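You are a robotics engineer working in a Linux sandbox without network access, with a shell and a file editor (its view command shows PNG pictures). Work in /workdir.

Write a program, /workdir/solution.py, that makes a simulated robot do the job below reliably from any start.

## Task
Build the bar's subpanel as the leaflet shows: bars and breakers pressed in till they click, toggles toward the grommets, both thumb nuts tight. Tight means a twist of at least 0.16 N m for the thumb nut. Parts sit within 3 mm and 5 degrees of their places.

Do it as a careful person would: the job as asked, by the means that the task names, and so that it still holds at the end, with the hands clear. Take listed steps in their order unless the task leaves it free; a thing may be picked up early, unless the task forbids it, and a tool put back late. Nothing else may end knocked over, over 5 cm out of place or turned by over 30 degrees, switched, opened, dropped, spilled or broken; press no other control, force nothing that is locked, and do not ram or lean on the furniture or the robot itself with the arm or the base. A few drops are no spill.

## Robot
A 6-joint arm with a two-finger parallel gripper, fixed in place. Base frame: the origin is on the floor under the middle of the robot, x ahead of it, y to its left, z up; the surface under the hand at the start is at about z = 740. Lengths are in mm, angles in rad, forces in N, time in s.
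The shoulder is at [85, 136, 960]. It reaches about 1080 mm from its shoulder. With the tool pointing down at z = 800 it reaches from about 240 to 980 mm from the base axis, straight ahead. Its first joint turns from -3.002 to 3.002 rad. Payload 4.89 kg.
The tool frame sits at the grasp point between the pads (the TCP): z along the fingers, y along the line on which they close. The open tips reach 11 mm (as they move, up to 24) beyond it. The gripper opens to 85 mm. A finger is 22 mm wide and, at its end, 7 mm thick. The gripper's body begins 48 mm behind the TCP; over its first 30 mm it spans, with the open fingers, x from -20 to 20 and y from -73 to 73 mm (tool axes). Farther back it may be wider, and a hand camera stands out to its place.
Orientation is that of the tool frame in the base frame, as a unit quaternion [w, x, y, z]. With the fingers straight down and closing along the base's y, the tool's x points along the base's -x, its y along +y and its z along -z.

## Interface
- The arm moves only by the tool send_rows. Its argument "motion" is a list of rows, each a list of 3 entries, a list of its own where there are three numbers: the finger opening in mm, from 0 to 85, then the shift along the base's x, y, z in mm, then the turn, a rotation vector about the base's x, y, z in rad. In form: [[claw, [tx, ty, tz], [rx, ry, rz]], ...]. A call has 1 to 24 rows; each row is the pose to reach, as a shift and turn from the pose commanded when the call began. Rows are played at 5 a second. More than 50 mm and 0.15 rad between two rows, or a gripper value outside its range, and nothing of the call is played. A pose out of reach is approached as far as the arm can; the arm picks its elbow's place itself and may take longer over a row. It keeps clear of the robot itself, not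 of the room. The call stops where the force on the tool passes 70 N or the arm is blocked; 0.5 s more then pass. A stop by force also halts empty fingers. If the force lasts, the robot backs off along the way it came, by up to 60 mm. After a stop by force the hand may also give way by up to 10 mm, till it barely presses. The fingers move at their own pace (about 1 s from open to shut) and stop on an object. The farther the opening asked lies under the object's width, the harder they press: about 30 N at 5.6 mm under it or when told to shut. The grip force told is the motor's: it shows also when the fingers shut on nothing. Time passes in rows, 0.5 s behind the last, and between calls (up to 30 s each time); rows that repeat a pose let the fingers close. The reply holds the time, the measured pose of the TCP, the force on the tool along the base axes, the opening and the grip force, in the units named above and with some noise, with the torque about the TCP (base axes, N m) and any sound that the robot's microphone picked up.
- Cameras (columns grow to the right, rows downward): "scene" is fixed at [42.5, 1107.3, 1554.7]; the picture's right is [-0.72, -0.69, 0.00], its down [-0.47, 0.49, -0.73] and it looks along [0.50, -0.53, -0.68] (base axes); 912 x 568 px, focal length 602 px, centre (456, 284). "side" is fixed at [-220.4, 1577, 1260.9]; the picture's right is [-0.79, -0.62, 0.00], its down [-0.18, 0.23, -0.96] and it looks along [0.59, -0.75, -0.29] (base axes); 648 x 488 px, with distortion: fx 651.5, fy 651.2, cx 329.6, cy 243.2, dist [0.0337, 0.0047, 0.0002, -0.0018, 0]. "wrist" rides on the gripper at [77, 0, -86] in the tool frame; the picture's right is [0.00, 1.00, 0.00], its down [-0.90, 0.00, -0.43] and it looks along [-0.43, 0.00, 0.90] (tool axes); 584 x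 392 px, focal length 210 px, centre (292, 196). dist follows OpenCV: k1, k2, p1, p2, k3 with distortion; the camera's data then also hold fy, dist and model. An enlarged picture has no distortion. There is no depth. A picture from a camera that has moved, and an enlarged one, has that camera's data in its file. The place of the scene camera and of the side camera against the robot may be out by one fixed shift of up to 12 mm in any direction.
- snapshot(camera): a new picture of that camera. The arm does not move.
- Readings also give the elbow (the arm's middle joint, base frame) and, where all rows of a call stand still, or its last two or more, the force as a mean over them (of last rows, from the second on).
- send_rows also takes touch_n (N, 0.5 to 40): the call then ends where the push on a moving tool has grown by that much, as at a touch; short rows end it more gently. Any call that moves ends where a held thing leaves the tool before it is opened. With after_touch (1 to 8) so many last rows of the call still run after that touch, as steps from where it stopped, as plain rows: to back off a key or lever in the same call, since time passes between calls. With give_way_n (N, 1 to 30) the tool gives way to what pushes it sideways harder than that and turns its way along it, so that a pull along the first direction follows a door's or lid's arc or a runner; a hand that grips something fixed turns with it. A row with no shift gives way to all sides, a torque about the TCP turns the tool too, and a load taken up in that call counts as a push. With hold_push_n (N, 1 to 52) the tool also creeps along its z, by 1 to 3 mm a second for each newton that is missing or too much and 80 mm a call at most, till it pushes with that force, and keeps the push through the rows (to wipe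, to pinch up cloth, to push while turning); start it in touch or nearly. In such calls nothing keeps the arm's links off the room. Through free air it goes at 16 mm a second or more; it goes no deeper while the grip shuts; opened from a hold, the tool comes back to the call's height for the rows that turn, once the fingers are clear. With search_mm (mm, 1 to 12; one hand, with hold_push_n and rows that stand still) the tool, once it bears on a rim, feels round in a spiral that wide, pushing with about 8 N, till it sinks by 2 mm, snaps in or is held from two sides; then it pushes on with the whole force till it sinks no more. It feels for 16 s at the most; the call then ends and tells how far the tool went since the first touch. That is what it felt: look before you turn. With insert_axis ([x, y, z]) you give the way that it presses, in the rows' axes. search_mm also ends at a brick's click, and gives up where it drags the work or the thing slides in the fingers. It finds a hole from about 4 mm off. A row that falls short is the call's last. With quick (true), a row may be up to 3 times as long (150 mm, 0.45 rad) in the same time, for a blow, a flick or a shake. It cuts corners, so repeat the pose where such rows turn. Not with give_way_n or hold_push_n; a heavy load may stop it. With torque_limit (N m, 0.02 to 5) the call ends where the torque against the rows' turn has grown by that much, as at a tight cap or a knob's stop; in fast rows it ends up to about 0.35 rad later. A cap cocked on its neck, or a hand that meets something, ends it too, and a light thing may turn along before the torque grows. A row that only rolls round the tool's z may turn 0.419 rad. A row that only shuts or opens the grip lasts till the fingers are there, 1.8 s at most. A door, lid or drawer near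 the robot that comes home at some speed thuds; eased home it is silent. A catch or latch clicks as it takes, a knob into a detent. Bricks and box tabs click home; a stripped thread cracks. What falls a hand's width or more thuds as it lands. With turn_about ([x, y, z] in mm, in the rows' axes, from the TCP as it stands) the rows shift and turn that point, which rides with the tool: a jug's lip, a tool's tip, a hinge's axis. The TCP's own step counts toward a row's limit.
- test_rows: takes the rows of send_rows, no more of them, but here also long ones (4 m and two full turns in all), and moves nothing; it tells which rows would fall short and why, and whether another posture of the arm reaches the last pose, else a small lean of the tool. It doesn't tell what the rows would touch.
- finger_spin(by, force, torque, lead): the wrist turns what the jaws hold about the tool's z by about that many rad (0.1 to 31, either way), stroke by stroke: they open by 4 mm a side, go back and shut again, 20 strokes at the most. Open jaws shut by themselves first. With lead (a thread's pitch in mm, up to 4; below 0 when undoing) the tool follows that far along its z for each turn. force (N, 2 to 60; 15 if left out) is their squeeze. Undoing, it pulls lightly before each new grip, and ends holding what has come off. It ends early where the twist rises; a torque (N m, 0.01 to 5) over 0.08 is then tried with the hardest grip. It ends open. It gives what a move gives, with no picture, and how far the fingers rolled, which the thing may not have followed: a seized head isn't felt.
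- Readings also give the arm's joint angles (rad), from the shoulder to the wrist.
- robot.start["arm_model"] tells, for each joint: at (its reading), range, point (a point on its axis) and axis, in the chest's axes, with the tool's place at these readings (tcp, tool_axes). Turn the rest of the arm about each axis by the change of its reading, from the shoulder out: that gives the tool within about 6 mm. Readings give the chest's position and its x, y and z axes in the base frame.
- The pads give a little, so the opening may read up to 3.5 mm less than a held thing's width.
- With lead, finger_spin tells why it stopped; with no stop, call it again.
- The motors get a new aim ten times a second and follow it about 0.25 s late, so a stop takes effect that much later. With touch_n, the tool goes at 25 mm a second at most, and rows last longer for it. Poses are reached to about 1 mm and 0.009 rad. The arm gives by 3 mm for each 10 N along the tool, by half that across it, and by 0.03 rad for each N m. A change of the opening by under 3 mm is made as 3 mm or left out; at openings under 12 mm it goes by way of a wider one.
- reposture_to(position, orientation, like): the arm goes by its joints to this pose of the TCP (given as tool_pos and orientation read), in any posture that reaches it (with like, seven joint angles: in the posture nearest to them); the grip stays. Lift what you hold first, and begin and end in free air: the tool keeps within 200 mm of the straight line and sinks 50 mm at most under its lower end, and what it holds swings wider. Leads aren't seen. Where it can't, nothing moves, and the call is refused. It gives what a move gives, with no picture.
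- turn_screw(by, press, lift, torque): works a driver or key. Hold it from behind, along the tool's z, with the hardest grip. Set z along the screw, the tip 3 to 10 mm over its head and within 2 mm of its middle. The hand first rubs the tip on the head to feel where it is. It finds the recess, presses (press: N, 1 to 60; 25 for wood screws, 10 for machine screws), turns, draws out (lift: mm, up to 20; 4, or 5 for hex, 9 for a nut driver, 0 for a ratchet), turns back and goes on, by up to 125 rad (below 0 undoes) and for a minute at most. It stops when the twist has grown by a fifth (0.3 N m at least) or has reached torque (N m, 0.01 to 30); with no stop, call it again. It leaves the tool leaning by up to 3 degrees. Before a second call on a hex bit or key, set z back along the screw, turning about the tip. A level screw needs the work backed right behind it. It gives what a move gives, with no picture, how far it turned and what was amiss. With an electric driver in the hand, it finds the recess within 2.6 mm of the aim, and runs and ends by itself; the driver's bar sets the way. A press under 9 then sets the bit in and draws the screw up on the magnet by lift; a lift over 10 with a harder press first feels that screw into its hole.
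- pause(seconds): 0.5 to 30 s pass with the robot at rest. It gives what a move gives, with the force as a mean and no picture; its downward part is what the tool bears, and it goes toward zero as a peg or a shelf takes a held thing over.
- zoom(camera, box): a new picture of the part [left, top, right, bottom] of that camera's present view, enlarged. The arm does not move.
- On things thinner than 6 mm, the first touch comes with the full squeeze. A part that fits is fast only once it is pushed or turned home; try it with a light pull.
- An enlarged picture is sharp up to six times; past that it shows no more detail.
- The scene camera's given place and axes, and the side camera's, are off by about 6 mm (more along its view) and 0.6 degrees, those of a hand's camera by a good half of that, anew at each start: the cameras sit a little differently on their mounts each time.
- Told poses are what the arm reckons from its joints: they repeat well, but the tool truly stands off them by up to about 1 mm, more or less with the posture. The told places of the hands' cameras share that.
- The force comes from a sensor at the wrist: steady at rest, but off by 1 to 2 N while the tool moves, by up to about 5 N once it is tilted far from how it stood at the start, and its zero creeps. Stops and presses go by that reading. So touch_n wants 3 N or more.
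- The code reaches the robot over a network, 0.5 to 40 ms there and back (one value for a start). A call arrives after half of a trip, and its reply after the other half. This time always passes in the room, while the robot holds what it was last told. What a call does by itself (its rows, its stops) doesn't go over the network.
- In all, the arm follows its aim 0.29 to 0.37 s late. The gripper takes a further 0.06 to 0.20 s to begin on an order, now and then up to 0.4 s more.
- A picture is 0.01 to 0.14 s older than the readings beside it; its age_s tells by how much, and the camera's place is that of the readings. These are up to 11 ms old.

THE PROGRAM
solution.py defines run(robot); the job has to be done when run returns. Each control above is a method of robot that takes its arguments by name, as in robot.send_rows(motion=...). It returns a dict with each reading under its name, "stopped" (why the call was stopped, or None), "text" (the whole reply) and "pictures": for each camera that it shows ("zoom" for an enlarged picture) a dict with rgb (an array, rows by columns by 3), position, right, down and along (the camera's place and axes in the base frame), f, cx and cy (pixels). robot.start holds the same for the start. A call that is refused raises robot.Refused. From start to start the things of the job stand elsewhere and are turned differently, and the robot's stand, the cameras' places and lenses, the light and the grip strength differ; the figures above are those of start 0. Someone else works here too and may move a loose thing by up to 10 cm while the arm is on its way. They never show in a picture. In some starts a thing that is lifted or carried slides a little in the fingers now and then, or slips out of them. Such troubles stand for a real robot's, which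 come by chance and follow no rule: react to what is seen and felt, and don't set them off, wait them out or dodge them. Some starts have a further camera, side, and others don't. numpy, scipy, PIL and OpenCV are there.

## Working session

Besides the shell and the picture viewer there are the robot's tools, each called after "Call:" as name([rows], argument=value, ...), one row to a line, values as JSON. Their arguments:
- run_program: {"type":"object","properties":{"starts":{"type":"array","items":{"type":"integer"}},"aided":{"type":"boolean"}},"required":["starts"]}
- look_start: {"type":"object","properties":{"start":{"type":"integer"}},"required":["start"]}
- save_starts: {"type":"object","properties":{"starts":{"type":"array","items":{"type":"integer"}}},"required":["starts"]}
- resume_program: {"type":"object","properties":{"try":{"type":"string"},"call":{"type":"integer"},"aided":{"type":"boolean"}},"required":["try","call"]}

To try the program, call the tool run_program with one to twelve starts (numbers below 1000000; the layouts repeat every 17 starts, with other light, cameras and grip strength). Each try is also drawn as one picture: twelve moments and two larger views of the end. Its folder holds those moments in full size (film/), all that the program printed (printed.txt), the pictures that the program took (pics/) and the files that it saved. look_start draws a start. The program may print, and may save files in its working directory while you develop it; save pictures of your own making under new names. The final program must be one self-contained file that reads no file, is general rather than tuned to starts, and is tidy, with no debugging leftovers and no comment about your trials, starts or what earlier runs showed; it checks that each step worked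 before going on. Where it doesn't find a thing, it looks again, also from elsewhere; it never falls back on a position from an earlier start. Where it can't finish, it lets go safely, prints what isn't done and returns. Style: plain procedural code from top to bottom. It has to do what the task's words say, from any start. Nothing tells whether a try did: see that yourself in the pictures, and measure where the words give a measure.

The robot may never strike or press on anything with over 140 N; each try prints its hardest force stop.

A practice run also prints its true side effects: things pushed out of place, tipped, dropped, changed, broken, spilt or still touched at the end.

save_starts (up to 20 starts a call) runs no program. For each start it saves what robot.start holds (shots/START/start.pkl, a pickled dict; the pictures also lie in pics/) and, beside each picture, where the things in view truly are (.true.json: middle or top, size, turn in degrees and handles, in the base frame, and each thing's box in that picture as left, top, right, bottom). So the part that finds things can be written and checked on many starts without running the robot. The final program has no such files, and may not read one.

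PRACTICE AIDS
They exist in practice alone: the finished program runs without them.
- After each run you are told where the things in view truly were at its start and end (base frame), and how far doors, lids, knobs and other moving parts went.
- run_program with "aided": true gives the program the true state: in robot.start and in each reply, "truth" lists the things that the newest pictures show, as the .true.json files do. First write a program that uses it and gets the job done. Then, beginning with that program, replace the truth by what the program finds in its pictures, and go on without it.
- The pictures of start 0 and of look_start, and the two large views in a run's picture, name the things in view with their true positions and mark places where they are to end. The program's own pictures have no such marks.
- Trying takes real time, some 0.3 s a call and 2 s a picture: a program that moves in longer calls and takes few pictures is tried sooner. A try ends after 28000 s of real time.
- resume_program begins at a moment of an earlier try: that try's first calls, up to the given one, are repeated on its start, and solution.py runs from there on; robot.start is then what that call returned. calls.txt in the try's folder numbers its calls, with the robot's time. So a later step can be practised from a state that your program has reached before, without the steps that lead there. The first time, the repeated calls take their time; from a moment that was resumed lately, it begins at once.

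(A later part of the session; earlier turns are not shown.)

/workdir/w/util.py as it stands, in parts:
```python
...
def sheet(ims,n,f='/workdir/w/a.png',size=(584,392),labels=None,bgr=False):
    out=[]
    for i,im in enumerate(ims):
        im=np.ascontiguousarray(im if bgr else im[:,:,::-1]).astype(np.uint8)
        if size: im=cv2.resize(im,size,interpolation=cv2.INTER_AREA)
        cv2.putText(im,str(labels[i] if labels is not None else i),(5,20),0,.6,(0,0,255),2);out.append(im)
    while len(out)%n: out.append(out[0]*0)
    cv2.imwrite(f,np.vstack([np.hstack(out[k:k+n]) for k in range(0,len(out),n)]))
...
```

Call:
run_program(starts=[118,120,121,123,125,126,127,128])

```text
start 118: the program ran to its end; ended at 2016 s after 872 calls; force stops 0; side effects: none; picture: runs/024_start118/film.png
truly, at the start (base frame, mm): cable grommet middle [524.0, -383.0, 755.0], turned 58.0 degrees; cable grommet middle [657.0, -413.0, 755.0], turned -27.0 degrees; subpanel cover middle [879.0, -614.0, 762.0], turned -84.0 degrees; main breaker middle [484.0, -460.0, 765.0], turned -55.0 degrees; red breaker middle [265.0, -487.0, 752.0], turned 14.0 degrees; blue breaker middle [342.0, -758.0, 752.0], turned 77.0 degrees; yellow breaker middle [376.0, -525.0, 752.0], turned -27.0 degrees; blue breaker middle [245.0, -706.0, 752.0], turned -151.0 degrees; red breaker middle [386.0, -649.0, 752.0], turned -142.0 degrees; neutral bar middle [611.0, -484.0, 746.0], turned -8.0 degrees; ground bar middle [694.0, -508.0, 746.0], turned 36.0 degrees; thumb nut middle [917.0, -447.0, 751.0], turned 122.0 degrees; thumb nut middle [260.0, -595.0, 750.0], turned -73.0 degrees; black plug middle [167.0, -470.0, 746.0], turned -180.0 degrees; yellow plug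 middle [87.0, -505.0, 746.0], turned -180.0 degrees
truly, at the end (base frame, mm): cable grommet middle [674.0, -537.0, 781.0], turned 0.0 degrees; cable grommet middle [575.0, -537.0, 781.0], turned 0.0 degrees; subpanel cover middle [624.0, -615.0, 806.0], turned 180.0 degrees; main breaker middle [689.0, -615.0, 786.0], turned 180.0 degrees; red breaker middle [650.0, -615.0, 786.0], turned -180.0 degrees; blue breaker middle [574.0, -615.0, 786.0], turned 180.0 degrees; yellow breaker middle [600.0, -615.0, 786.0], turned -180.0 degrees; blue breaker middle [625.0, -615.0, 786.0], turned -180.0 degrees; red breaker middle [549.0, -615.0, 786.0], turned -180.0 degrees; neutral bar middle [675.0, -675.0, 783.0], turned 180.0 degrees; ground bar middle [575.0, -675.0, 783.0], turned 180.0 degrees; thumb nut middle [523.0, -615.0, 815.0], turned 77.0 degrees; thumb nut middle [727.0, -615.0, 815.0], turned 54.0 degrees; subpanel leaflet middle [625.0, -849.0, 873.0], turned -180.0 degrees; green plug middle [177.0, -702.0, 746.0], turned 180.0 degrees; cover rest middle [879.0, -614.0, 746.0], turned -174.0 degrees
The subpanel is built.

start 120: the program ran to its end; ended at 1572 s after 714 calls; force stops 0; side effects: none; picture: runs/024_start120/film.png
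truly, at the start (base frame, mm): cable grommet middle [784.0, -332.0, 755.0], turned -77.0 degrees; cable grommet middle [731.0, -337.0, 755.0], turned 72.0 degrees; subpanel cover middle [881.0, -455.0, 762.0], turned -175.0 degrees; main breaker middle [472.0, -408.0, 765.0], turned -75.0 degrees; red breaker middle [348.0, -475.0, 752.0], turned 100.0 degrees; blue breaker middle [442.0, -533.0, 774.0], turned -163.0 degrees; yellow breaker middle [283.0, -640.0, 752.0], turned -5.0 degrees; blue breaker middle [363.0, -649.0, 752.0], turned -144.0 degrees; red breaker middle [623.0, -409.0, 752.0], turned 118.0 degrees; neutral bar middle [457.0, -659.0, 746.0], turned 133.0 degrees; ground bar middle [720.0, -408.0, 746.0], turned 109.0 degrees; thumb nut middle [384.0, -555.0, 751.0], turned 76.0 degrees; thumb nut middle [223.0, -470.0, 751.0], turned -166.0 degrees; black plug middle [167.0, -420.0, 746.0], turned -180.0 degrees; yellow plug middle [87.0, -455.0, 746.0], turned -180.0 degrees; green plug middle [177.0, -652.0, 746.0], turned 180.0 degrees
truly, at the end (base frame, mm): cable grommet middle [676.0, -487.0, 781.0], turned 0.0 degrees; cable grommet middle [575.0, -487.0, 781.0], turned -1.0 degrees; subpanel cover middle [625.0, -564.0, 806.0], turned 0.0 degrees; main breaker middle [689.0, -565.0, 786.0], turned -180.0 degrees; red breaker middle [650.0, -565.0, 786.0], turned -180.0 degrees; blue breaker middle [625.0, -565.0, 786.0], turned -180.0 degrees; yellow breaker middle [600.0, -565.0, 786.0], turned -180.0 degrees; blue breaker middle [574.0, -565.0, 786.0], turned 180.0 degrees; red breaker middle [549.0, -565.0, 786.0], turned -180.0 degrees; neutral bar middle [675.0, -625.0, 783.0], turned -179.0 degrees; ground bar middle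 [575.0, -625.0, 783.0], turned 180.0 degrees; thumb nut middle [523.0, -565.0, 815.0], turned -71.0 degrees; thumb nut middle [727.0, -565.0, 815.0], turned 5.0 degrees; subpanel leaflet middle [625.0, -799.0, 873.0], turned 180.0 degrees; green plug middle [177.0, -652.0, 746.0], turned 180.0 degrees; black plug middle [167.0, -420.0, 746.0], turned -180.0 degrees
The subpanel is built.

start 121: the program ran to its end; ended at 1799 s after 824 calls; force stops 0; side effects: none; picture: runs/024_start121/film.png
truly, at the start (base frame, mm): cable grommet middle [516.0, -484.0, 755.0], turned -25.0 degrees; cable grommet middle [714.0, -519.0, 755.0], turned -30.0 degrees; subpanel cover middle [853.0, -568.0, 762.0], turned -89.0 degrees; main breaker middle [379.0, -409.0, 765.0], turned 154.0 degrees; red breaker middle [324.0, -570.0, 752.0], turned 29.0 degrees; blue breaker middle [256.0, -428.0, 752.0], turned -81.0 degrees; yellow breaker middle [463.0, -639.0, 752.0], turned 43.0 degrees; blue breaker middle [289.0, -758.0, 752.0], turned 77.0 degrees; red breaker middle [431.0, -528.0, 752.0], turned -130.0 degrees; neutral bar middle [658.0, -477.0, 746.0], turned 5.0 degrees; ground bar middle [496.0, -714.0, 746.0], turned 162.0 degrees; thumb nut middle [728.0, -421.0, 751.0], turned -177.0 degrees; thumb nut middle [563.0, -422.0, 751.0], turned 87.0 degrees
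truly, at the end (base frame, mm): cable grommet middle [675.0, -536.0, 781.0], turned 0.0 degrees; cable grommet middle [575.0, -537.0, 781.0], turned -180.0 degrees; subpanel cover middle [625.0, -615.0, 806.0], turned 180.0 degrees; main breaker middle [688.0, -615.0, 786.0], turned -180.0 degrees; red breaker middle [549.0, -615.0, 786.0], turned -180.0 degrees; blue breaker middle [574.0, -615.0, 786.0], turned -180.0 degrees; yellow breaker middle [600.0, -615.0, 786.0], turned -180.0 degrees; blue breaker middle [625.0, -615.0, 786.0], turned -180.0 degrees; red breaker middle [650.0, -615.0, 786.0], turned -179.0 degrees; neutral bar middle [675.0, -675.0, 783.0], turned -180.0 degrees; ground bar middle [575.0, -675.0, 783.0], turned 180.0 degrees; thumb nut middle [727.0, -615.0, 815.0], turned 56.0 degrees; thumb nut middle [523.0, -615.0, 815.0], turned 56.0 degrees; subpanel leaflet middle [622.0, -849.0, 873.0], turned 179.0 degrees; green plug middle [177.0, -702.0, 746.0], turned 180.0 degrees; cover rest middle [892.0, -522.0, 746.0], turned 171.0 degrees
The subpanel is built.

start 123: the program ran to its end; ended at 1725 s after 767 calls; force stops 0; side effects: none; picture: runs/024_start123/film.png
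truly, at the start (base frame, mm): cable grommet middle [533.0, -402.0, 755.0], turned 76.0 degrees; cable grommet middle [468.0, -372.0, 755.0], turned 26.0 degrees; subpanel cover middle [845.0, -140.0, 762.0], turned -15.0 degrees; main breaker middle [706.0, -554.0, 765.0], turned 38.0 degrees; red breaker middle [588.0, -555.0, 752.0], turned 75.0 degrees; blue breaker middle [410.0, -454.0, 752.0], turned -70.0 degrees; yellow breaker middle [588.0, -348.0, 752.0], turned -124.0 degrees; blue breaker middle [461.0, -574.0, 752.0], turned 55.0 degrees; red breaker middle [639.0, -658.0, 752.0], turned 127.0 degrees; neutral bar middle [603.0, -472.0, 746.0], turned 148.0 degrees; ground bar middle [670.0, -221.0, 746.0], turned 41.0 degrees; thumb nut middle [689.0, -300.0, 751.0], turned -176.0 degrees; black plug middle [344.0, -603.0, 746.0], turned -135.0 degrees
truly, at the end (base frame, mm): cable grommet middle [751.0, -292.0, 781.0], turned 45.0 degrees; cable grommet middle [680.0, -362.0, 781.0], turned -135.0 degrees; subpanel cover middle [771.0, -381.0, 806.0], turned 45.0 degrees; main breaker middle [816.0, -337.0, 786.0], turned -135.0 degrees; red breaker middle [789.0, -364.0, 786.0], turned -135.0 degrees; blue breaker middle [771.0, -382.0, 786.0], turned -135.0 degrees; yellow breaker middle [753.0, -400.0, 786.0], turned -135.0 degrees; blue breaker middle [735.0, -418.0, 786.0], turned -136.0 degrees; red breaker middle [717.0, -436.0, 786.0], turned -135.0 degrees; neutral bar middle [849.0, -389.0, 783.0], turned 45.0 degrees; ground bar middle [778.0, -460.0, 783.0], turned -135.0 degrees; thumb nut middle [699.0, -454.0, 815.0], turned -175.0 degrees; thumb nut middle [843.0, -310.0, 815.0], turned -151.0 degrees; subpanel leaflet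 middle [936.0, -547.0, 873.0], turned -135.0 degrees; green plug middle [515.0, -760.0, 746.0], turned -135.0 degrees; cover rest middle [885.0, -125.0, 746.0], turned -128.0 degrees
The subpanel is built.

start 125: the program ran to its end; ended at 1817 s after 840 calls; force stops 0; side effects: none; picture: runs/024_start125/film.png
truly, at the start (base frame, mm): cable grommet middle [706.0, -311.0, 755.0], turned -16.0 degrees; cable grommet middle [658.0, -410.0, 755.0], turned -135.0 degrees; subpanel cover middle [941.0, -433.0, 762.0], turned -100.0 degrees; main breaker middle [485.0, -341.0, 765.0], turned 110.0 degrees; red breaker middle [340.0, -701.0, 752.0], turned -93.0 degrees; blue breaker middle [475.0, -527.0, 752.0], turned -134.0 degrees; yellow breaker middle [353.0, -581.0, 752.0], turned -41.0 degrees; blue breaker middle [369.0, -487.0, 752.0], turned 41.0 degrees; red breaker middle [306.0, -338.0, 752.0], turned 158.0 degrees; neutral bar middle [570.0, -310.0, 746.0], turned -54.0 degrees; ground bar middle [771.0, -346.0, 746.0], turned 52.0 degrees; thumb nut middle [562.0, -396.0, 751.0], turned 8.0 degrees; thumb nut middle [393.0, -389.0, 751.0], turned 137.0 degrees; red plug middle [117.0, -575.0, 746.0], turned -180.0 degrees; yellow plug middle [137.0, -405.0, 746.0], turned -180.0 degrees; blue plug middle [172.0, -629.0, 746.0], turned -180.0 degrees
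truly, at the end (base frame, mm): cable grommet middle [725.0, -437.0, 781.0], turned 180.0 degrees; cable grommet middle [625.0, -436.0, 781.0], turned 0.0 degrees; subpanel cover middle [675.0, -515.0, 806.0], turned -180.0 degrees; main breaker middle [739.0, -515.0, 786.0], turned -180.0 degrees; red breaker middle [700.0, -515.0, 786.0], turned -180.0 degrees; blue breaker middle [675.0, -515.0, 786.0], turned 180.0 degrees; yellow breaker middle [650.0, -515.0, 786.0], turned -180.0 degrees; blue breaker middle [624.0, -515.0, 786.0], turned 180.0 degrees; red breaker middle [599.0, -515.0, 786.0], turned -180.0 degrees; neutral bar middle [725.0, -575.0, 783.0], turned -180.0 degrees; ground bar middle [625.0, -575.0, 783.0], turned 0.0 degrees; thumb nut middle [777.0, -515.0, 815.0], turned 146.0 degrees; thumb nut middle [573.0, -515.0, 815.0], turned -74.0 degrees; subpanel leaflet middle [700.0, -702.0, 873.0], turned -176.0 degrees; green plug middle [227.0, -602.0, 746.0], turned 180.0 degrees; black plug middle [217.0, -370.0, 746.0], turned -180.0 degrees
The subpanel is built.

start 126: the program ran to its end; ended at 1541 s after 709 calls; force stops 0; side effects: none; picture: runs/024_start126/film.png
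truly, at the start (base frame, mm): cable grommet middle [425.0, 423.0, 755.0], turned -141.0 degrees; cable grommet middle [336.0, 408.0, 755.0], turned 25.0 degrees; subpanel cover middle [392.0, 864.0, 762.0], turned 176.0 degrees; main breaker middle [504.0, 275.0, 765.0], turned 38.0 degrees; red breaker middle [625.0, 482.0, 774.0], turned -4.0 degrees; blue breaker middle [378.0, 203.0, 752.0], turned 96.0 degrees; yellow breaker middle [535.0, 409.0, 774.0], turned 95.0 degrees; blue breaker middle [314.0, 617.0, 752.0], turned -21.0 degrees; red breaker middle [321.0, 316.0, 752.0], turned -88.0 degrees; neutral bar middle [409.0, 633.0, 746.0], turned 36.0 degrees; ground bar middle [367.0, 508.0, 746.0], turned 131.0 degrees; thumb nut middle [611.0, 333.0, 751.0], turned -171.0 degrees; thumb nut middle [409.0, 363.0, 751.0], turned 54.0 degrees; black plug middle [370.0, 117.0, 746.0], turned -90.0 degrees; yellow plug middle [405.0, 37.0, 746.0], turned -90.0 degrees; green plug middle [602.0, 127.0, 746.0], turned -90.0 degrees
truly, at the end (base frame, mm): cable grommet middle [437.0, 625.0, 781.0], turned -90.0 degrees; cable grommet middle [437.0, 525.0, 781.0], turned -90.0 degrees; subpanel cover middle [516.0, 575.0, 806.0], turned 90.0 degrees; main breaker middle [515.0, 639.0, 786.0], turned -90.0 degrees; red breaker middle [515.0, 600.0, 786.0], turned -90.0 degrees; blue breaker middle [515.0, 575.0, 786.0], turned -90.0 degrees; yellow breaker middle [515.0, 550.0, 787.0], turned -90.0 degrees; blue breaker middle [515.0, 524.0, 787.0], turned -90.0 degrees; red breaker middle [515.0, 499.0, 788.0], turned -90.0 degrees; neutral bar middle [575.0, 625.0, 783.0], turned 90.0 degrees; ground bar middle [575.0, 525.0, 783.0], turned -90.0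 degrees; thumb nut middle [515.0, 473.0, 815.0], turned -38.0 degrees; thumb nut middle [515.0, 677.0, 815.0], turned -37.0 degrees; subpanel leaflet middle [749.0, 575.0, 873.0], turned -90.0 degrees; green plug middle [602.0, 127.0, 746.0], turned -90.0 degrees; black plug middle [370.0, 117.0, 746.0], turned -90.0 degrees
The subpanel is built.

start 127: the program ran to its end; ended at 1709 s after 773 calls; force stops 0; side effects: none; picture: runs/024_start127/film.png
truly, at the start (base frame, mm): cable grommet middle [748.0, 42.0, 755.0], turned 104.0 degrees; cable grommet middle [545.0, -146.0, 755.0], turned -136.0 degrees; subpanel cover middle [919.0, 123.0, 762.0], turned -43.0 degrees; main breaker middle [620.0, -181.0, 765.0], turned 131.0 degrees; red breaker middle [629.0, -404.0, 752.0], turned -133.0 degrees; blue breaker middle [653.0, -53.0, 752.0], turned -172.0 degrees; yellow breaker middle [757.0, -513.0, 752.0], turned 7.0 degrees; blue breaker middle [778.0, -30.0, 752.0], turned 164.0 degrees; red breaker middle [711.0, -311.0, 752.0], turned -178.0 degrees; neutral bar middle [577.0, -264.0, 746.0], turned -28.0 degrees; ground bar middle [699.0, 6.0, 746.0], turned -16.0 degrees; thumb nut middle [508.0, -201.0, 751.0], turned -118.0 degrees; thumb nut middle [534.0, -348.0, 751.0], turned -142.0 degrees; cover rest middle [898.0, 98.0, 746.0], turned -133.0 degrees
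truly, at the end (base frame, mm): cable grommet middle [822.0, -78.0, 781.0], turned 45.0 degrees; cable grommet middle [751.0, -149.0, 781.0], turned 45.0 degrees; subpanel cover middle [842.0, -170.0, 806.0], turned 45.0 degrees; main breaker middle [886.0, -124.0, 786.0], turned -135.0 degrees; red breaker middle [788.0, -223.0, 786.0], turned -135.0 degrees; blue breaker middle [842.0, -169.0, 786.0], turned -135.0 degrees; yellow breaker middle [824.0, -187.0, 786.0], turned -135.0 degrees; blue breaker middle [806.0, -205.0, 786.0], turned -135.0 degrees; red breaker middle [859.0, -151.0, 786.0], turned -135.0 degrees; neutral bar middle [919.0, -176.0, 783.0], turned 45.0 degrees; ground bar middle [849.0, -247.0, 783.0], turned 45.0 degrees; thumb nut middle [914.0, -97.0, 815.0], turned 11.0 degrees; thumb nut middle [769.0, -242.0, 815.0], turned 98.0 degrees; subpanel leaflet middle [995.0, -302.0, 873.0], turned -127.0 degrees; green plug middle [586.0, -548.0, 746.0], turned -135.0 degrees; cover rest middle [898.0, 98.0, 746.0], turned -133.0 degrees
The subpanel is built.

start 128: the program ran to its end; ended at 1585 s after 753 calls; force stops 0; side effects: none; picture: runs/024_start128/film.png
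truly, at the start (base frame, mm): cable grommet middle [764.0, -124.0, 755.0], turned -42.0 degrees; cable grommet middle [973.0, -106.0, 755.0], turned 59.0 degrees; subpanel cover middle [1083.0, 186.0, 762.0], turned 114.0 degrees; main breaker middle [733.0, -30.0, 765.0], turned -167.0 degrees; red breaker middle [649.0, -93.0, 752.0], turned 27.0 degrees; blue breaker middle [764.0, -232.0, 752.0], turned 58.0 degrees; yellow breaker middle [596.0, -202.0, 752.0], turned 98.0 degrees; blue breaker middle [736.0, -357.0, 752.0], turned 138.0 degrees; red breaker middle [605.0, -27.0, 752.0], turned -30.0 degrees; neutral bar middle [781.0, 134.0, 746.0], turned 121.0 degrees; ground bar middle [670.0, 45.0, 746.0], turned 38.0 degrees; thumb nut middle [858.0, 154.0, 751.0], turned -44.0 degrees; thumb nut middle [669.0, -272.0, 751.0], turned 99.0 degrees; black plug middle [486.0, -250.0, 746.0], turned -135.0 degrees; yellow plug middle [454.0, -331.0, 746.0], turned -135.0 degrees; green plug middle [657.0, -407.0, 746.0], turned -135.0 degrees
truly, at the end (base frame, mm): cable grommet middle [892.0, 63.0, 781.0], turned 45.0 degrees; cable grommet middle [822.0, -8.0, 781.0], turned -136.0 degrees; subpanel cover middle [912.0, -28.0, 806.0], turned 45.0 degrees; main breaker middle [957.0, 17.0, 786.0], turned -135.0 degrees; red breaker middle [930.0, -10.0, 786.0], turned -135.0 degrees; blue breaker middle [912.0, -28.0, 786.0], turned -135.0 degrees; yellow breaker middle [894.0, -46.0, 786.0], turned -135.0 degrees; blue breaker middle [876.0, -64.0, 786.0], turned -135.0 degrees; red breaker middle [858.0, -82.0, 786.0], turned -135.0 degrees; neutral bar middle [990.0, -35.0, 783.0], turned 45.0 degrees; ground bar middle [919.0, -106.0, 783.0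], turned -135.0 degrees; thumb nut middle [984.0, 44.0, 815.0], turned 44.0 degrees; thumb nut middle [840.0, -100.0, 815.0], turned -160.0 degrees; subpanel leaflet middle [1049.0, -210.0, 873.0], turned -135.0 degrees; cover rest middle [1095.0, 139.0, 746.0], turned -151.0 degrees; green plug middle [657.0, -407.0, 746.0], turned -135.0 degrees
The subpanel is built.
```

```bash
cd /workdir; grep -n -E "HEARD|push|eased|feel|nudge|inspect|SECURE|TROUBLE|press" runs/024_start126/log.txt | cut -c1-200 | sed -n 1,110p
```

```text
25:225s feel dz 1.98 dxy (-0.37 -0.33) F (0.7 0.5 1.2) gap 54 stopped in row 16: the force on the tool c
26:227s push dz 1.78 dxy (-0.27 -0.13) F (0.06 0.19 3.95) gap 54 None
27:229s push dz 1.38 dxy (-0.17 0.27) F (-0.79 -0.6 8.8) gap 54 None
28:231s push dz 1.38 dxy (0.03 0.27) F (-0.49 -0.36 9.67) gap 54 None
29:232s eased dz 1.98 dxy (-0.17 -0.23) F (0.68 0.41 2.66) gap 54 None
31:236s inspect bar 0.89 (-50.06 59.73 35.03) 0.58
32:236s pressing 5.88 0
34:245s HEARD snap
35:245s press dz -0.9 dxy (0.01 0.15) F (-2.4 -2.11 14.46) gap 0 None
37:251s inspect bar 0.86 (-49.93 59.82 34.35) 0.59
38:251s SECURE bar 0.29 1.25 0.6 True
53:359s feel dz 1.92 dxy (-0.46 -0.16) F (0.1 0.5 1.3) gap 54 stopped in row 16: the force on the tool c
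54:361s push dz 1.62 dxy (-0.36 0.04) F (-0.21 0.34 3.93) gap 54 None
55:363s push dz 1.42 dxy (-0.06 0.24) F (-1.06 -0.45 8.45) gap 54 None
56:365s push dz 1.42 dxy (0.04 0.24) F (-1.27 -0.75 9.24) gap 54 None
57:367s eased dz 1.92 dxy (-0.46 0.04) F (-0.06 0.51 2.26) gap 54 None
59:371s inspect bar 0.87 (50.12 60.03 35.03) 0.75
60:371s pressing 5.85 0
62:380s press dz -0.2 dxy (0.33 0.23) F (-2 -1.44 15.1) gap 0 None
63:381s HEARD snap
64:381s press dz -0.9 dxy (0.13 -0.17) F (-6.21 -5.39 29.52) gap 0 None
66:388s inspect bar 0.88 (50.44 60.02 34.23) 1.51
67:388s SECURE bar 0.45 1.13 1.55 True
78:464s feel dz 1.28 dxy (0.08 0.56) F (0.3 0.4 -1.8) gap 44 stopped in row 18: the force on the tool c
79:466s push dz 0.88 dxy (0.18 0.76) F (-1.05 -1.45 12.27) gap 44 None
80:467s HEARD snap
81:467s push dz -0.02 dxy (-0.12 0.26) F (-4.92 -5.9 28.46) gap 44 None
82:470s eased dz -0.02 dxy (-0.22 0.26) F (-0.85 -0.92 3.68) gap 44 None
84:473s inspect main breaker 0.91 (-63.99 0.09 12.28) 0.22
85:473s SECURE main breaker 0.5 0.68 0.22 True
92:510s feel dz 1.2 dxy (-0.17 -0.25) F (0.3 0.5 0.3) gap 44 stopped in row 18: the force on the tool c
93:512s HEARD snap
94:512s push dz 0.1 dxy (-0.47 -0.45) F (-1.92 -3.96 13.04) gap 44 None
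95:514s eased dz 0.1 dxy (-0.47 -0.45) F (-1.7 -4.03 2.75) gap 44 None
97:518s inspect red breaker 0.91 (-25.71 -0.16 12.31) 0.1
98:518s SECURE red breaker 0.35 0.71 0.15 True
109:588s feel dz 1.11 dxy (0.71 0.32) F (0.6 0.7 0.7) gap 44 stopped in row 19: the force on the tool c
110:590s HEARD snap
111:590s push dz -0.19 dxy (0.31 0.12) F (-1.9 -2.42 12.74) gap 44 None
112:592s eased dz -0.19 dxy (0.31 0.12) F (0.32 -0.38 2.55) gap 44 None
114:595s inspect blue breaker 0.79 (-0.36 0.04 12.33) 0.84
115:595s SECURE blue breaker 0.36 0.73 0.85 True
122:635s feel dz 12.69 dxy (-0.4 -0.11) F (0.6 -3 0.3) gap 44 stopped in row 6: the force on the tool ch
125:640s nudge dz 3.9 dxy (0.16 0.18) F (0.34 -4.07 0.36) gap 44 None
126:642s HEARD snap
127:642s push dz 0.3 dxy (-0.04 0.08) F (-1.3 -5.98 11.92) gap 44 None
128:643s eased dz 0.3 dxy (-0.04 0.08) F (1.48 -2.98 2.4) gap 44 None
130:647s inspect yellow breaker 0.91 (25.4 0.07 12.75) 0.59
131:647s SECURE yellow breaker 0.07 1.15 0.65 True
142:715s feel dz -0.39 dxy (0.16 -0.18) F (0.7 0 2.9) gap 44 None
143:717s HEARD snap
144:717s push dz -1.29 dxy (-0.04 0.12) F (-1.05 -1.23 12.75) gap 44 None
145:719s eased dz -1.29 dxy (-0.04 0.12) F (0.23 -0.14 2.46) gap 44 None
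147:722s inspect blue breaker 0.79 (50.63 0.02 11.84) 0.57
148:722s SECURE blue breaker 0.17 0.24 0.69 True
159:788s feel dz 15.51 dxy (0.47 -0.59) F (0 -4.1 -1.9) gap 44 stopped in row 4: the force on the tool ch
162:792s nudge dz 12.47 dxy (0.53 -0.74) F (0.45 -6.5 1.64) gap 44 None
163:795s feel dz 12.57 dxy (1.23 -0.14) F (0.8 -3.4 -0.5) gap 44 stopped in row 6: the force on the tool ch
166:800s nudge dz 7.28 dxy (1.24 0.04) F (-1.17 -4.11 0.75) gap 44 None
167:803s feel dz 8.68 dxy (0.54 -0.76) F (1.3 -2.3 -1) gap 44 stopped in row 4: the force on the tool ch
170:807s nudge dz 5.51 dxy (0.15 0.72) F (-1.66 -4.92 0.55) gap 44 None
171:809s HEARD pop, pop
172:810s HEARD snap
173:810s feel dz 7.71 dxy (0.15 -5.68) F (0.6 -2 -1) gap 44 stopped in row 2: the force on the tool ch
176:812s eased dz 2.75 dxy (-0.25 3.03) F (0.36 -4.85 0.46) gap 44 None
177:814s HEARD snap
179:816s inspect red breaker 0.88 (76.79 -0.58 15.7) 0.59
180:816s SECURE red breaker 0.82 4.1 0.69 True
187:855s feel dz -0.83 dxy (-0.08 0.56) F (0.6 0.5 0.4) gap 15.9 stopped in row 24: the force on the tool c
188:857s push dz -0.93 dxy (0.02 0.56) F (-0.26 -0.39 3.81) gap 15.9 None
189:859s push dz -1.03 dxy (0.02 0.56) F (-0.29 -0.81 7.26) gap 15.9 None
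190:861s push dz -1.03 dxy (-0.08 0.56) F (0.6 -0.24 7.98) gap 15.9 None
191:862s eased dz -0.93 dxy (0.02 0.56) F (0.17 0.01 2.73) gap 15.9 None
193:866s inspect grommet 0.97 (-49.57 -78.33 27.05) 0.73
194:866s SECURE grommet 0.49 0.85 0.79 False
201:901s feel dz 25.26 dxy (-0.69 0.58) F (0.7 0.4 0.8) gap 15.9 stopped in row 9: the force on the tool ch
204:905s nudge dz 25.5 dxy (-0.57 0.59) F (0 0.18 2.8) gap 15.9 None
205:912s feel dz -0.1 dxy (0.73 -0.11) F (-0.6 0.3 0.3) gap 15.9 stopped in row 24: the force on the tool c
206:914s push dz -0.2 dxy (0.83 -0.01) F (-3.27 -0.15 3.8) gap 15.9 None
207:916s push dz -0.2 dxy (0.83 -0.01) F (-4.53 0.53 7.16) gap 15.9 None
208:918s push dz -0.2 dxy (0.83 -0.01) F (-4.7 0.68 7.71) gap 15.9 None
209:920s eased dz -0.1 dxy (0.83 -0.01) F (-3.25 0.7 2.16) gap 15.9 None
211:924s inspect grommet 0.94 (49.53 -77.69 26.63) 0.57
212:924s SECURE grommet 0.98 0.43 0.57 False
219:962s feel dz 0.37 dxy (0.52 -0.03) F (0.6 0 -2.2) gap 8.1 stopped in row 24: the force on the tool c
221:965s inspect cover 0.87 (-0.05 0.7 55.05) 0.45
222:965s SECURE cover 0.7 0.05 0.5 False
233:1030s feel dz 6.86 dxy (0.28 0.1) F (0.7 0.7 0.3) gap 21.9 stopped in row 13: the force on the tool c
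235:1035s inspect thumb nut 0.95 (-101.72 -0.18 64.96) 0.26
244:1235s inspect thumb nut 0.92 (-101.96 -0.12 58.75) 0.15
246:1235s SECURE thumb nut 0.03 0.46 0.15 False
261:1331s feel dz 5.39 dxy (-0.2 -0.21) F (0.1 0.7 1.1) gap 24 stopped in row 13: the force on the tool c
263:1335s inspect thumb nut 0.98 (102.09 -0.09 63.89) 0.02
272:1538s inspect thumb nut 0.94 (102.16 0.08 57.53) 0.27
274:1538s SECURE thumb nut 0.05 -0.02 0.28 False
```

```bash
cd /workdir && grep -E "TROUBLE|LEANT|DECLINED|VALUEERROR|on stud|END" runs/024_*/log.txt | cut -c6-220
```

```text
024_start118/log.txt:310s TROUBLE no clear way for the hand (706.1 -498.7 838.3) (-81.05 -116.13 98.2) gap 16.8 None
024_start118/log.txt:311s TROUBLE no clear way for the hand (705.4 -499.2 868.7) (-80.34 -115.64 128.6) gap 16.8 None
024_start118/log.txt:313s TROUBLE no clear way for the hand (705.5 -499.1 898.5) (-80.44 -115.75 158.4) gap 16.8 None
024_start118/log.txt:314s TROUBLE no clear way for the hand (705.6 -499.2 928.8) (-80.53 -115.66 188.7) gap 16.8 None
024_start118/log.txt:444s TROUBLE the bar slipped out of the fingers (733.5 -458.1 824.7) (-108.32 -156.82 84.59) gap 17.2 stopped in row 5: the held thing left the tool; 
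024_start118/log.txt:871s TROUBLE the yellow breaker slipped out of the fingers (372 -519.6 839.7) (252.98 -94.19 99.52) gap 51.6 stopped in row 6: the held thing left the tool; 
024_start118/log.txt:1004s TROUBLE the blue breaker slipped out of the fingers (362.3 -733.9 838.9) (262.01 120.14 98.78) gap 23.1 stopped in row 6: the held thing left the tool; 
024_start118/log.txt:1172s TROUBLE the red breaker slipped out of the fingers (487.5 -587.1 895.7) (137.29 -27.07 155.57) gap 0.8 stopped in row 13: the held thing left the tool;
024_start118/log.txt:1490s on stud (-101.99 -0.05 64.24) (0.38 -0.22 -0.9)
024_start118/log.txt:1693s on stud (-102.08 -0.06 58.32) (0.23 -0.39 -0.89)
024_start118/log.txt:1809s on stud (102.07 -0.06 64.05) (-0.37 -0.21 -0.91)
024_start118/log.txt:2013s on stud (101.94 0.21 58.03) (-0.44 -0.07 -0.89)
024_start118/log.txt:2016s END 13 MB 447 cpu 91.42
024_start120/log.txt:1097s on stud (-101.93 0.11 64.16) (0.35 -0.2 -0.92)
024_start120/log.txt:1299s on stud (-102.2 -0.08 58.14) (0.21 -0.38 -0.9)
024_start120/log.txt:1372s on stud (102.03 -0.07 64.28) (0.34 0.21 -0.92)
024_start120/log.txt:1569s on stud (101.93 -0.06 58.19) (0.42 -0.01 -0.91)
024_start120/log.txt:1572s END 13 MB 438 cpu 70.68
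024_start121/log.txt:522s TROUBLE the red breaker slipped out of the fingers (550.1 -565.6 896.5) (74.12 -49.49 155.78) gap 9.7 stopped in row 14: the held thing left the tool;
024_start121/log.txt:1187s TROUBLE the cover slipped out of the fingers (799.2 -561.5 848.8) (-175.01 -52.68 108.15) gap 0 stopped in row 5: the held thing left the tool; 
024_start121/log.txt:1318s on stud (-101.97 -0.07 64.27) (0.38 -0.22 -0.9)
024_start121/log.txt:1512s on stud (-102.16 -0.17 58.29) (0.26 -0.37 -0.89)
024_start121/log.txt:1606s on stud (101.95 0.2 64.36) (0.36 0.2 -0.91)
024_start121/log.txt:1796s on stud (101.97 0.09 58.31) (0.37 0.25 -0.9)
024_start121/log.txt:1799s END 13 MB 446 cpu 101.75
024_start123/log.txt:1198s on stud (-102.04 -0.13 64.8) (-0.39 -0.08 -0.92)
024_start123/log.txt:1403s on stud (-101.89 -0.17 58.16) (-0.28 -0.34 -0.9)
024_start123/log.txt:1510s on stud (102.09 -0.06 63.97) (-0.11 -0.4 -0.91)
024_start123/log.txt:1721s on stud (102.23 -0.19 58.09) (-0.13 -0.43 -0.89)
024_start123/log.txt:1724s END 13 MB 444 cpu 84.13
024_start125/log.txt:810s TROUBLE the blue breaker slipped out of the fingers (443.5 -493.2 873.1) (231.1 -20.51 132.56) gap 15.6 stopped in row 5: the held thing left the tool; 
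024_start125/log.txt:1048s TROUBLE the grommet slipped out of the fingers (725 -435.7 847.4) (-50.13 -79.3 106.78) gap 0 stopped in row 7: the held thing left the tool; 
024_start125/log.txt:1349s on stud (-102.02 -0.05 64.34) (0.34 -0.22 -0.91)
024_start125/log.txt:1552s on stud (-102.21 -0.17 57.54) (0.24 -0.36 -0.9)
024_start125/log.txt:1626s on stud (101.95 0.14 64.01) (0.37 0.2 -0.91)
024_start125/log.txt:1814s on stud (102.02 0.15 58.1) (0.43 -0.05 -0.9)
024_start125/log.txt:1818s END 13 MB 449 cpu 79.19
024_start126/log.txt:1035s on stud (-102.03 -0.01 64.17) (0.2 0.36 -0.91)
024_start126/log.txt:1235s on stud (-102.03 -0.01 58.46) (0.36 0.23 -0.9)
024_start126/log.txt:1335s on stud (102.07 -0.1 63.94) (0.22 -0.35 -0.91)
024_start126/log.txt:1538s on stud (101.97 -0.04 57.98) (0.24 -0.37 -0.9)
024_start126/log.txt:1541s END 13 MB 436 cpu 66.54
024_start127/log.txt:536s TROUBLE the blue breaker slipped out of the fingers (615.2 -214.2 840.2) (190.73 -129.68 100.45) gap 43.2 stopped in row 21: the held thing left the tool;
024_start127/log.txt:1141s on stud (-101.94 0.1 64.33) (0.4 0.1 -0.91)
024_start127/log.txt:1330s on stud (-102.03 0 58.62) (0.44 -0.09 -0.89)
024_start127/log.txt:1358s TROUBLE the thumb nut slipped out of the fingers (636.3 -301.1 853.7) (237.83 -53.66 113.95) gap 0 stopped in row 22: the held thing left the tool;
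024_start127/log.txt:1512s on stud (102.27 -0.55 65.12) (0.12 0.42 -0.9)
024_start127/log.txt:1706s on stud (102.26 -0.59 59.21) (0.12 0.44 -0.89)
024_start127/log.txt:1709s END 13 MB 458 cpu 99.12
024_start128/log.txt:1092s on stud (-101.96 -0.12 64.34) (0.46 0.12 -0.88)
024_start128/log.txt:1293s on stud (-101.91 -0.07 58.22) (0.46 -0.19 -0.87)
024_start128/log.txt:1392s on stud (101.94 0.17 64.25) (0.12 0.39 -0.91)
024_start128/log.txt:1582s on stud (102.02 -0.07 58.27) (0.33 0.3 -0.9)
024_start128/log.txt:1585s END 13 MB 437 cpu 74.96
```

```bash
cd /workdir && sed -n '116,181p' runs/024_start126/log.txt | cut -c1-200; cat w/util.py w/dbg.py; grep -c pop runs/*/log.txt | grep -v ":0"
```

```text
608s take yellow breaker 43.4 0.84 (0.8 -0.2 -0.2 -0 -0.1 -0.2) lean 0.26 
613s shut 44 33.9 (0.8 -0.04 0.41)
625s held 0.92 (0 0.2 0.7 -0.2 -0.1 0)
625s box 0.93 0.35 (0.4 0 -0.1 0 0 -0)
630s held 0.78 (-0.4 -0.2 -0.6 0 -1.4 0.3)
630s box 0.9 0.45 (0.5 -0.1 -0.1 0 0 -0)
635s feel dz 12.69 dxy (-0.4 -0.11) F (0.6 -3 0.3) gap 44 stopped in row 6: the force on the tool ch
635s held 0.73 (0.1 0.3 0.1 0 0.2 0.1)
635s box 0.89 0.43 (0.5 0.1 -0.2 0 0 -0)
640s nudge dz 3.9 dxy (0.16 0.18) F (0.34 -4.07 0.36) gap 44 None
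642s HEARD snap
642s push dz 0.3 dxy (-0.04 0.08) F (-1.3 -5.98 11.92) gap 44 None
643s eased dz 0.3 dxy (-0.04 0.08) F (1.48 -2.98 2.4) gap 44 None
647s box 0.91 0.5 (0.6 0 -0.1 0 0 -0)
647s inspect yellow breaker 0.91 (25.4 0.07 12.75) 0.59
647s SECURE yellow breaker 0.07 1.15 0.65 True
659s take blue breaker 71.7 0.84 (-0.3 -0.2 0.3 0 0 -0.1) lean 44.95 
668s shut 72.1 34.3 (1.18 -0.38 0.69)
677s held 0.83 (-0.1 -0.4 -0 -0.1 0.7 0.2)
684s down True 0.15 (-0.8 -0.8 0.6) 72.1
691s take blue breaker 43.4 0.84 (-0.1 -0.5 -0.3 0.1 -0 0.1) lean 0.36 
696s shut 44 33.8 (0.5 -0.16 0.47)
702s held 0.86 (-0.2 -0.3 0.4 0.1 0.1 0.1)
702s box 0.78 0.56 (0.3 -0 0.1 -0 0 0)
707s held 0.8 (-0.4 0 1 -0.3 -0.1 -0.2)
707s box 0.83 0.46 (0.2 0.1 0.2 0 0 0)
715s feel dz -0.39 dxy (0.16 -0.18) F (0.7 0 2.9) gap 44 None
717s HEARD snap
717s push dz -1.29 dxy (-0.04 0.12) F (-1.05 -1.23 12.75) gap 44 None
719s eased dz -1.29 dxy (-0.04 0.12) F (0.23 -0.14 2.46) gap 44 None
722s box 0.89 0.49 (0.3 -0.1 0.1 0 0 0)
722s inspect blue breaker 0.79 (50.63 0.02 11.84) 0.57
722s SECURE blue breaker 0.17 0.24 0.69 True
734s take red breaker 43.4 0.87 (0.8 -0.2 -0.2 0.2 -0 -0) lean 22.49 
741s shut 44 33.8 (0.34 -0.29 0.51)
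749s held 0.94 (-0.5 0.1 0.2 0.1 0.1 0.1)
756s down True -1.27 (2.1 0.8 1.8) 44
763s take red breaker 43.4 0.85 (0.2 0.1 -0.3 0 -0.1 -0.3) lean 0.58 
768s shut 44 33.6 (0.5 0.3 0.39)
778s held 0.93 (0 0 0.9 -0.1 -0.2 -0.1)
778s box 0.9 0.39 (0.2 0.1 -0.2 -0 0 -0)
782s held 0.75 (-0.3 -0.3 -0.7 0.2 -2.3 0.1)
782s box 0.89 0.37 (0.5 -0 -0.3 0 0 -0)
788s feel dz 15.51 dxy (0.47 -0.59) F (0 -4.1 -1.9) gap 44 stopped in row 4: the force on the tool ch
788s held 0.77 (0.3 0.1 0.3 -0.2 1.7 -0.1)
788s box 0.89 0.35 (0.5 0 -0.2 0 0 -0)
792s nudge dz 12.47 dxy (0.53 -0.74) F (0.45 -6.5 1.64) gap 44 None
795s feel dz 12.57 dxy (1.23 -0.14) F (0.8 -3.4 -0.5) gap 44 stopped in row 6: the force on the tool ch
795s held 0.69 (-0.4 0.2 -0.7 0.1 -1.2 0)
795s box 0.91 0.37 (0.3 0.2 -0.1 0 0 -0)
800s nudge dz 7.28 dxy (1.24 0.04) F (-1.17 -4.11 0.75) gap 44 None
803s feel dz 8.68 dxy (0.54 -0.76) F (1.3 -2.3 -1) gap 44 stopped in row 4: the force on the tool ch
803s held 0.67 (-12 0 -3.3 0.1 -26.1 -0)
803s box 0.87 0.38 (0.5 0 -0.1 0 0 -0)
807s nudge dz 5.51 dxy (0.15 0.72) F (-1.66 -4.92 0.55) gap 44 None
809s HEARD pop, pop
810s HEARD snap
810s feel dz 7.71 dxy (0.15 -5.68) F (0.6 -2 -1) gap 44 stopped in row 2: the force on the tool ch
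810s held 0.83 (5.9 -0.1 8.4 -0.1 -0.5 -0)
810s box 0.83 0.33 (0.5 0.1 -0 0 0 -0)
812s eased dz 2.75 dxy (-0.25 3.03) F (0.36 -4.85 0.46) gap 44 None
814s HEARD snap
816s box 0.88 0.39 (0.1 0.2 0.1 -0 0 -0)
816s inspect red breaker 0.88 (76.79 -0.58 15.7) 0.59
816s SECURE red breaker 0.82 4.1 0.69 True
829s take grommet 15.8 0.88 (0.5 -0.2 0 0 -0 0) lean 0.34 
import cv2,numpy as np,pickle
def sheet(ims,n,f='/workdir/w/a.png',size=(584,392),labels=None,bgr=False):
    out=[]
    for i,im in enumerate(ims):
        im=np.ascontiguousarray(im if bgr else im[:,:,::-1]).astype(np.uint8)
        if size: im=cv2.resize(im,size,interpolation=cv2.INTER_AREA)
        cv2.putText(im,str(labels[i] if labels is not None else i),(5,20),0,.6,(0,0,255),2);out.append(im)
    while len(out)%n: out.append(out[0]*0)
    cv2.imwrite(f,np.vstack([np.hstack(out[k:k+n]) for k in range(0,len(out),n)]))
def shots(run,*times,n=3,size=(584,392)):
    import glob
    fs=[f for f in sorted(glob.glob(f'/workdir/runs/{run}/s*.jpg')) if any(t[0]<=int(f[:-4].split('_')[-1])<=t[1] if isinstance(t,tuple) else int(f[:-4].split('_')[-1])==t for t in times)]
    sheet([cv2.imread(f) for f in fs],n,labels=[f.split('/')[-1][:-4] for f in fs],bgr=True,size=size)
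import pickle, time
T0 = time.time()


def say(*words):
    def short(w):
        if isinstance(w, (np.ndarray, list, tuple)): return "(" + " ".join(short(x) for x in w) + ")"
        return f"{w:.2f}".rstrip("0").rstrip(".") if isinstance(w, (float, np.floating)) else str(w)
    with open("log.txt", "a") as f: print(f"{S.reply['t']:.0f}s", *map(short, words), file=f)


def step_of(A, B, axes, middle):
    return np.round(np.concatenate([axes.T @ (apply(B, middle) - apply(A, middle)), np.degrees(axes.T @ turn_of(B[:3, :3] @ A[:3, :3].T))]), 1)


SHOTS = [0]


def shot(view, *fits):
    im = view["rgb"].copy()
    for name, T in fits:
        if T is None: continue
        sc = view["f"] / np.linalg.norm(view["pose"][:3, 3] - T[:3, 3])
        P = seen_edges(KINDS[name]["solids"], apply(inv(T), view["pose"][:3, 3]), T[2, :3], 7 / sc)[0]
        for u in project(view, apply(T, P)):
            if abs(u).max() < 5000: cv2.circle(im, tuple(np.round(u * 16).astype(int).tolist()), 10, (0, 255, 0), -1, cv2.LINE_AA, 4)
    SHOTS[0] += 1
    cv2.imwrite(f"s{SHOTS[0]:03d}_{S.reply['t']:.0f}.jpg", im[..., ::-1])


def save_state(name="state.pkl"):
    pickle.dump(dict(things=S.things, boards=S.boards, clutter=S.clutter, hull=S.free_bench, err=S.camera_error, gap=S.gap, shift=S.camera_shift, mount=S.mount), open(name, "wb"))


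def trace(tag, home):
    r = S.reply
    say(tag, "dz", S.tool[2, 3] - home[2, 3], "dxy", S.tool[:2, 3] - home[:2, 3], "F", S.force, "gap", r["finger_gap"], str(r["stopped"])[:42])
runs/024_start126/log.txt:1
```

```bash
cd /workdir/w && python3 -c "
from util import *
import glob
fs=[f for f in sorted(glob.glob('/workdir/runs/024_start126/s*.jpg')) if 776<=int(f[:-4].split('_')[-1])<=816]
fs=fs[0::2][:6]+fs[-1:]+[f for f in sorted(glob.glob('/workdir/runs/024_start126/s*_635.jpg'))][:1]+[f for f in sorted(glob.glob('/workdir/runs/024_start126/s*_866.jpg'))][:1]
sheet([cv2.imread(f) for f in fs],3,labels=[f.split('/')[-1][:-4] for f in fs],bgr=True)"; grep -h -E "^[0-9]+s feel .*gap 4[34]" /workdir/runs/02[0-4]*/log.txt /workdir/runs/01[5-9]*/log.txt | awk '{d=$4; if (d>4) print}' | cut -c1-110 | head -60; grep -h -E "^[0-9]+s feel .*gap 4[34]" /workdir/runs/02[0-4]*/log.txt /workdir/runs/01[5-9]*/log.txt | wc -l
```

```text
1076s feel dz 9.42 dxy (-0.55 -0.23) F (-0.6 0.6 -0.8) gap 44 stopped in row 10: the force on the tool c
1243s feel dz 12.52 dxy (-0.26 -0.36) F (-1.1 -0.1 -0.2) gap 44.1 stopped in row 7: the force on the tool ch
675s feel dz 9.37 dxy (-0.56 0.16) F (-1.9 0.2 -1.7) gap 44 stopped in row 11: the force on the tool c
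762s feel dz 10.56 dxy (0.53 0.33) F (-0.5 -0.7 0.5) gap 44 stopped in row 9: the force on the tool ch
771s feel dz 8.93 dxy (0.43 -0.44) F (-1.4 -0.5 -1.1) gap 44 stopped in row 7: the force on the tool ch
1151s feel dz 5.57 dxy (0.31 -0.01) F (-0.4 -0.3 -1.8) gap 44 stopped in row 13: the force on the tool c
1143s feel dz 8.06 dxy (0.3 -0.34) F (0.7 -1 -1.1) gap 44 stopped in row 10: the force on the tool c
1478s feel dz 15.27 dxy (-0.05 0.66) F (0.2 -0.9 -1.4) gap 44 stopped in row 4: the force on the tool ch
673s feel dz 13.64 dxy (-0.05 0.19) F (-0.8 -0.2 -1.2) gap 44.1 stopped in row 5: the force on the tool ch
719s feel dz 5.35 dxy (-0.28 0.17) F (-1 -1 -1.1) gap 43.9 stopped in row 14: the force on the tool c
737s feel dz 9.2 dxy (0.3 0.03) F (-2.7 0.6 -0.4) gap 43.9 stopped in row 9: the force on the tool ch
635s feel dz 12.69 dxy (-0.4 -0.11) F (0.6 -3 0.3) gap 44 stopped in row 6: the force on the tool ch
788s feel dz 15.51 dxy (0.47 -0.59) F (0 -4.1 -1.9) gap 44 stopped in row 4: the force on the tool ch
795s feel dz 12.57 dxy (1.23 -0.14) F (0.8 -3.4 -0.5) gap 44 stopped in row 6: the force on the tool ch
803s feel dz 8.68 dxy (0.54 -0.76) F (1.3 -2.3 -1) gap 44 stopped in row 4: the force on the tool ch
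810s feel dz 7.71 dxy (0.15 -5.68) F (0.6 -2 -1) gap 44 stopped in row 2: the force on the tool ch
1112s feel dz 9.14 dxy (-0.83 -0.51) F (-0.6 -0.4 -1.7) gap 44 stopped in row 10: the force on the tool c
812s feel dz 9.03 dxy (0.16 -0.24) F (-1.1 -0.3 -0.6) gap 43.9 stopped in row 9: the force on the tool ch
612s feel dz 9.87 dxy (-0.33 -0.18) F (0.8 -1.2 -0.9) gap 44 stopped in row 8: the force on the tool ch
619s feel dz 6.93 dxy (0.87 -3.08) F (-0.2 -1.5 -2) gap 44 stopped in row 5: the force on the tool ch
711s feel dz 10.1 dxy (0.65 -0.43) F (0.1 -1.1 0.3) gap 44 stopped in row 8: the force on the tool ch
921s feel dz 13.12 dxy (-0.21 0.09) F (-2.5 -1.5 1.6) gap 43.9 stopped in row 6: the force on the tool ch
928s feel dz 5.83 dxy (0.22 0.21) F (-2.5 -0.7 -0.5) gap 43.9 stopped in row 5: the force on the tool ch
712s feel dz 7.47 dxy (0.33 -0.33) F (-0.6 -1.1 -0.1) gap 44 stopped in row 11: the force on the tool c
2935s feel dz 10.07 dxy (-0.65 0.37) F (0.6 -0.4 0.6) gap 44 stopped in row 9: the force on the tool ch
2943s feel dz 11.37 dxy (1.24 -0.55) F (0.9 -0.4 0.1) gap 44 stopped in row 6: the force on the tool ch
2950s feel dz 10.88 dxy (0.88 -0.68) F (0.5 -0.2 0.3) gap 44 stopped in row 6: the force on the tool ch
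2958s feel dz 10.1 dxy (-0.5 -1.03) F (0.6 -0.6 0.1) gap 44 stopped in row 6: the force on the tool ch
2966s feel dz 10.33 dxy (-0.74 0.52) F (0.7 -0.5 0.5) gap 44 stopped in row 6: the force on the tool ch
2974s feel dz 10.09 dxy (-1.14 1.36) F (0.5 -0.2 0.5) gap 44 stopped in row 5: the force on the tool ch
2982s feel dz 10.93 dxy (0.63 0.66) F (0.6 -0.3 0.4) gap 44 stopped in row 6: the force on the tool ch
2990s feel dz 11.25 dxy (1.52 -1.29) F (0.3 -0.8 0) gap 44 stopped in row 6: the force on the tool ch
2998s feel dz 10.47 dxy (0.79 -2.53) F (0.6 -0.5 0.4) gap 44 stopped in row 6: the force on the tool ch
3006s feel dz 10.11 dxy (-0.44 -2.46) F (0.8 -0.6 0.8) gap 44 stopped in row 6: the force on the tool ch
3014s feel dz 10.23 dxy (-1.21 -1.74) F (1 -0.5 0.5) gap 44 stopped in row 7: the force on the tool ch
3021s feel dz 10.16 dxy (-2.75 0.02) F (0.2 -0.6 0.5) gap 44 stopped in row 6: the force on the tool ch
3029s feel dz 11.22 dxy (-1.63 1.02) F (1 -0.5 0.7) gap 44 stopped in row 7: the force on the tool ch
3037s feel dz 11.46 dxy (-1 2.05) F (0.6 -0.9 0.8) gap 44 stopped in row 6: the force on the tool ch
3045s feel dz 11.06 dxy (0.7 2.29) F (0.6 -0.4 0.9) gap 44 stopped in row 6: the force on the tool ch
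3053s feel dz 11.77 dxy (1.88 1) F (0.5 -0.6 1) gap 44 stopped in row 6: the force on the tool ch
3062s feel dz 10.88 dxy (2.29 -0.13) F (0.7 -0.4 0.8) gap 44 stopped in row 7: the force on the tool ch
3148s feel dz 9.81 dxy (0.48 0.81) F (0.7 -0.6 1) gap 44 stopped in row 11: the force on the tool c
3157s feel dz 11.12 dxy (1.17 -0.63) F (0.5 -0.9 0.8) gap 44 stopped in row 7: the force on the tool ch
3165s feel dz 10.8 dxy (0.48 -0.7) F (1 -0.7 0.7) gap 44 stopped in row 6: the force on the tool ch
3173s feel dz 10.56 dxy (-1.15 -1.11) F (0.6 -0.7 0.5) gap 44 stopped in row 6: the force on the tool ch
3181s feel dz 10.77 dxy (-1.61 0.3) F (1 -0.2 0.1) gap 44 stopped in row 7: the force on the tool ch
3189s feel dz 10.2 dxy (-0.27 0.74) F (0 -0.5 0.7) gap 44 stopped in row 6: the force on the tool ch
3196s feel dz 10.64 dxy (1.05 1.2) F (0.2 -0.6 0.6) gap 44 stopped in row 6: the force on the tool ch
3204s feel dz 10.7 dxy (1.53 -1.27) F (0.4 -1 0.7) gap 44 stopped in row 6: the force on the tool ch
3212s feel dz 11.08 dxy (0.74 -2.12) F (1 -1 1.2) gap 44 stopped in row 7: the force on the tool ch
3220s feel dz 9.83 dxy (0.01 -2.07) F (0.5 -0.5 0.8) gap 44 stopped in row 6: the force on the tool ch
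3228s feel dz 11.23 dxy (-1.84 -1.65) F (0.7 -0.9 0.4) gap 44 stopped in row 6: the force on the tool ch
3237s feel dz 9.84 dxy (-1.7 -0.8) F (0.6 -1.3 0.6) gap 44 stopped in row 7: the force on the tool ch
3245s feel dz 10.83 dxy (-2.19 1.48) F (0.6 -1.1 0.1) gap 44 stopped in row 7: the force on the tool ch
3252s feel dz 10.77 dxy (-0.79 2.27) F (1.1 -1.2 0.2) gap 44 stopped in row 6: the force on the tool ch
3261s feel dz 11.03 dxy (0.68 1.54) F (0.6 -1 0.6) gap 44 stopped in row 7: the force on the tool ch
3269s feel dz 9.91 dxy (1.96 1.16) F (0.7 -1.1 0.8) gap 44 stopped in row 7: the force on the tool ch
3277s feel dz 9.53 dxy (1.67 0.06) F (1 -0.8 0.6) gap 44 stopped in row 7: the force on the tool ch
2486s feel dz 13.21 dxy (0.34 0.08) F (0.4 0.1 -0.2) gap 43.9 stopped in row 6: the force on the tool ch
3150s feel dz 11.94 dxy (0.17 0.23) F (0.5 0.6 -0.5) gap 43.9 stopped in row 7: the force on the tool ch
254
```

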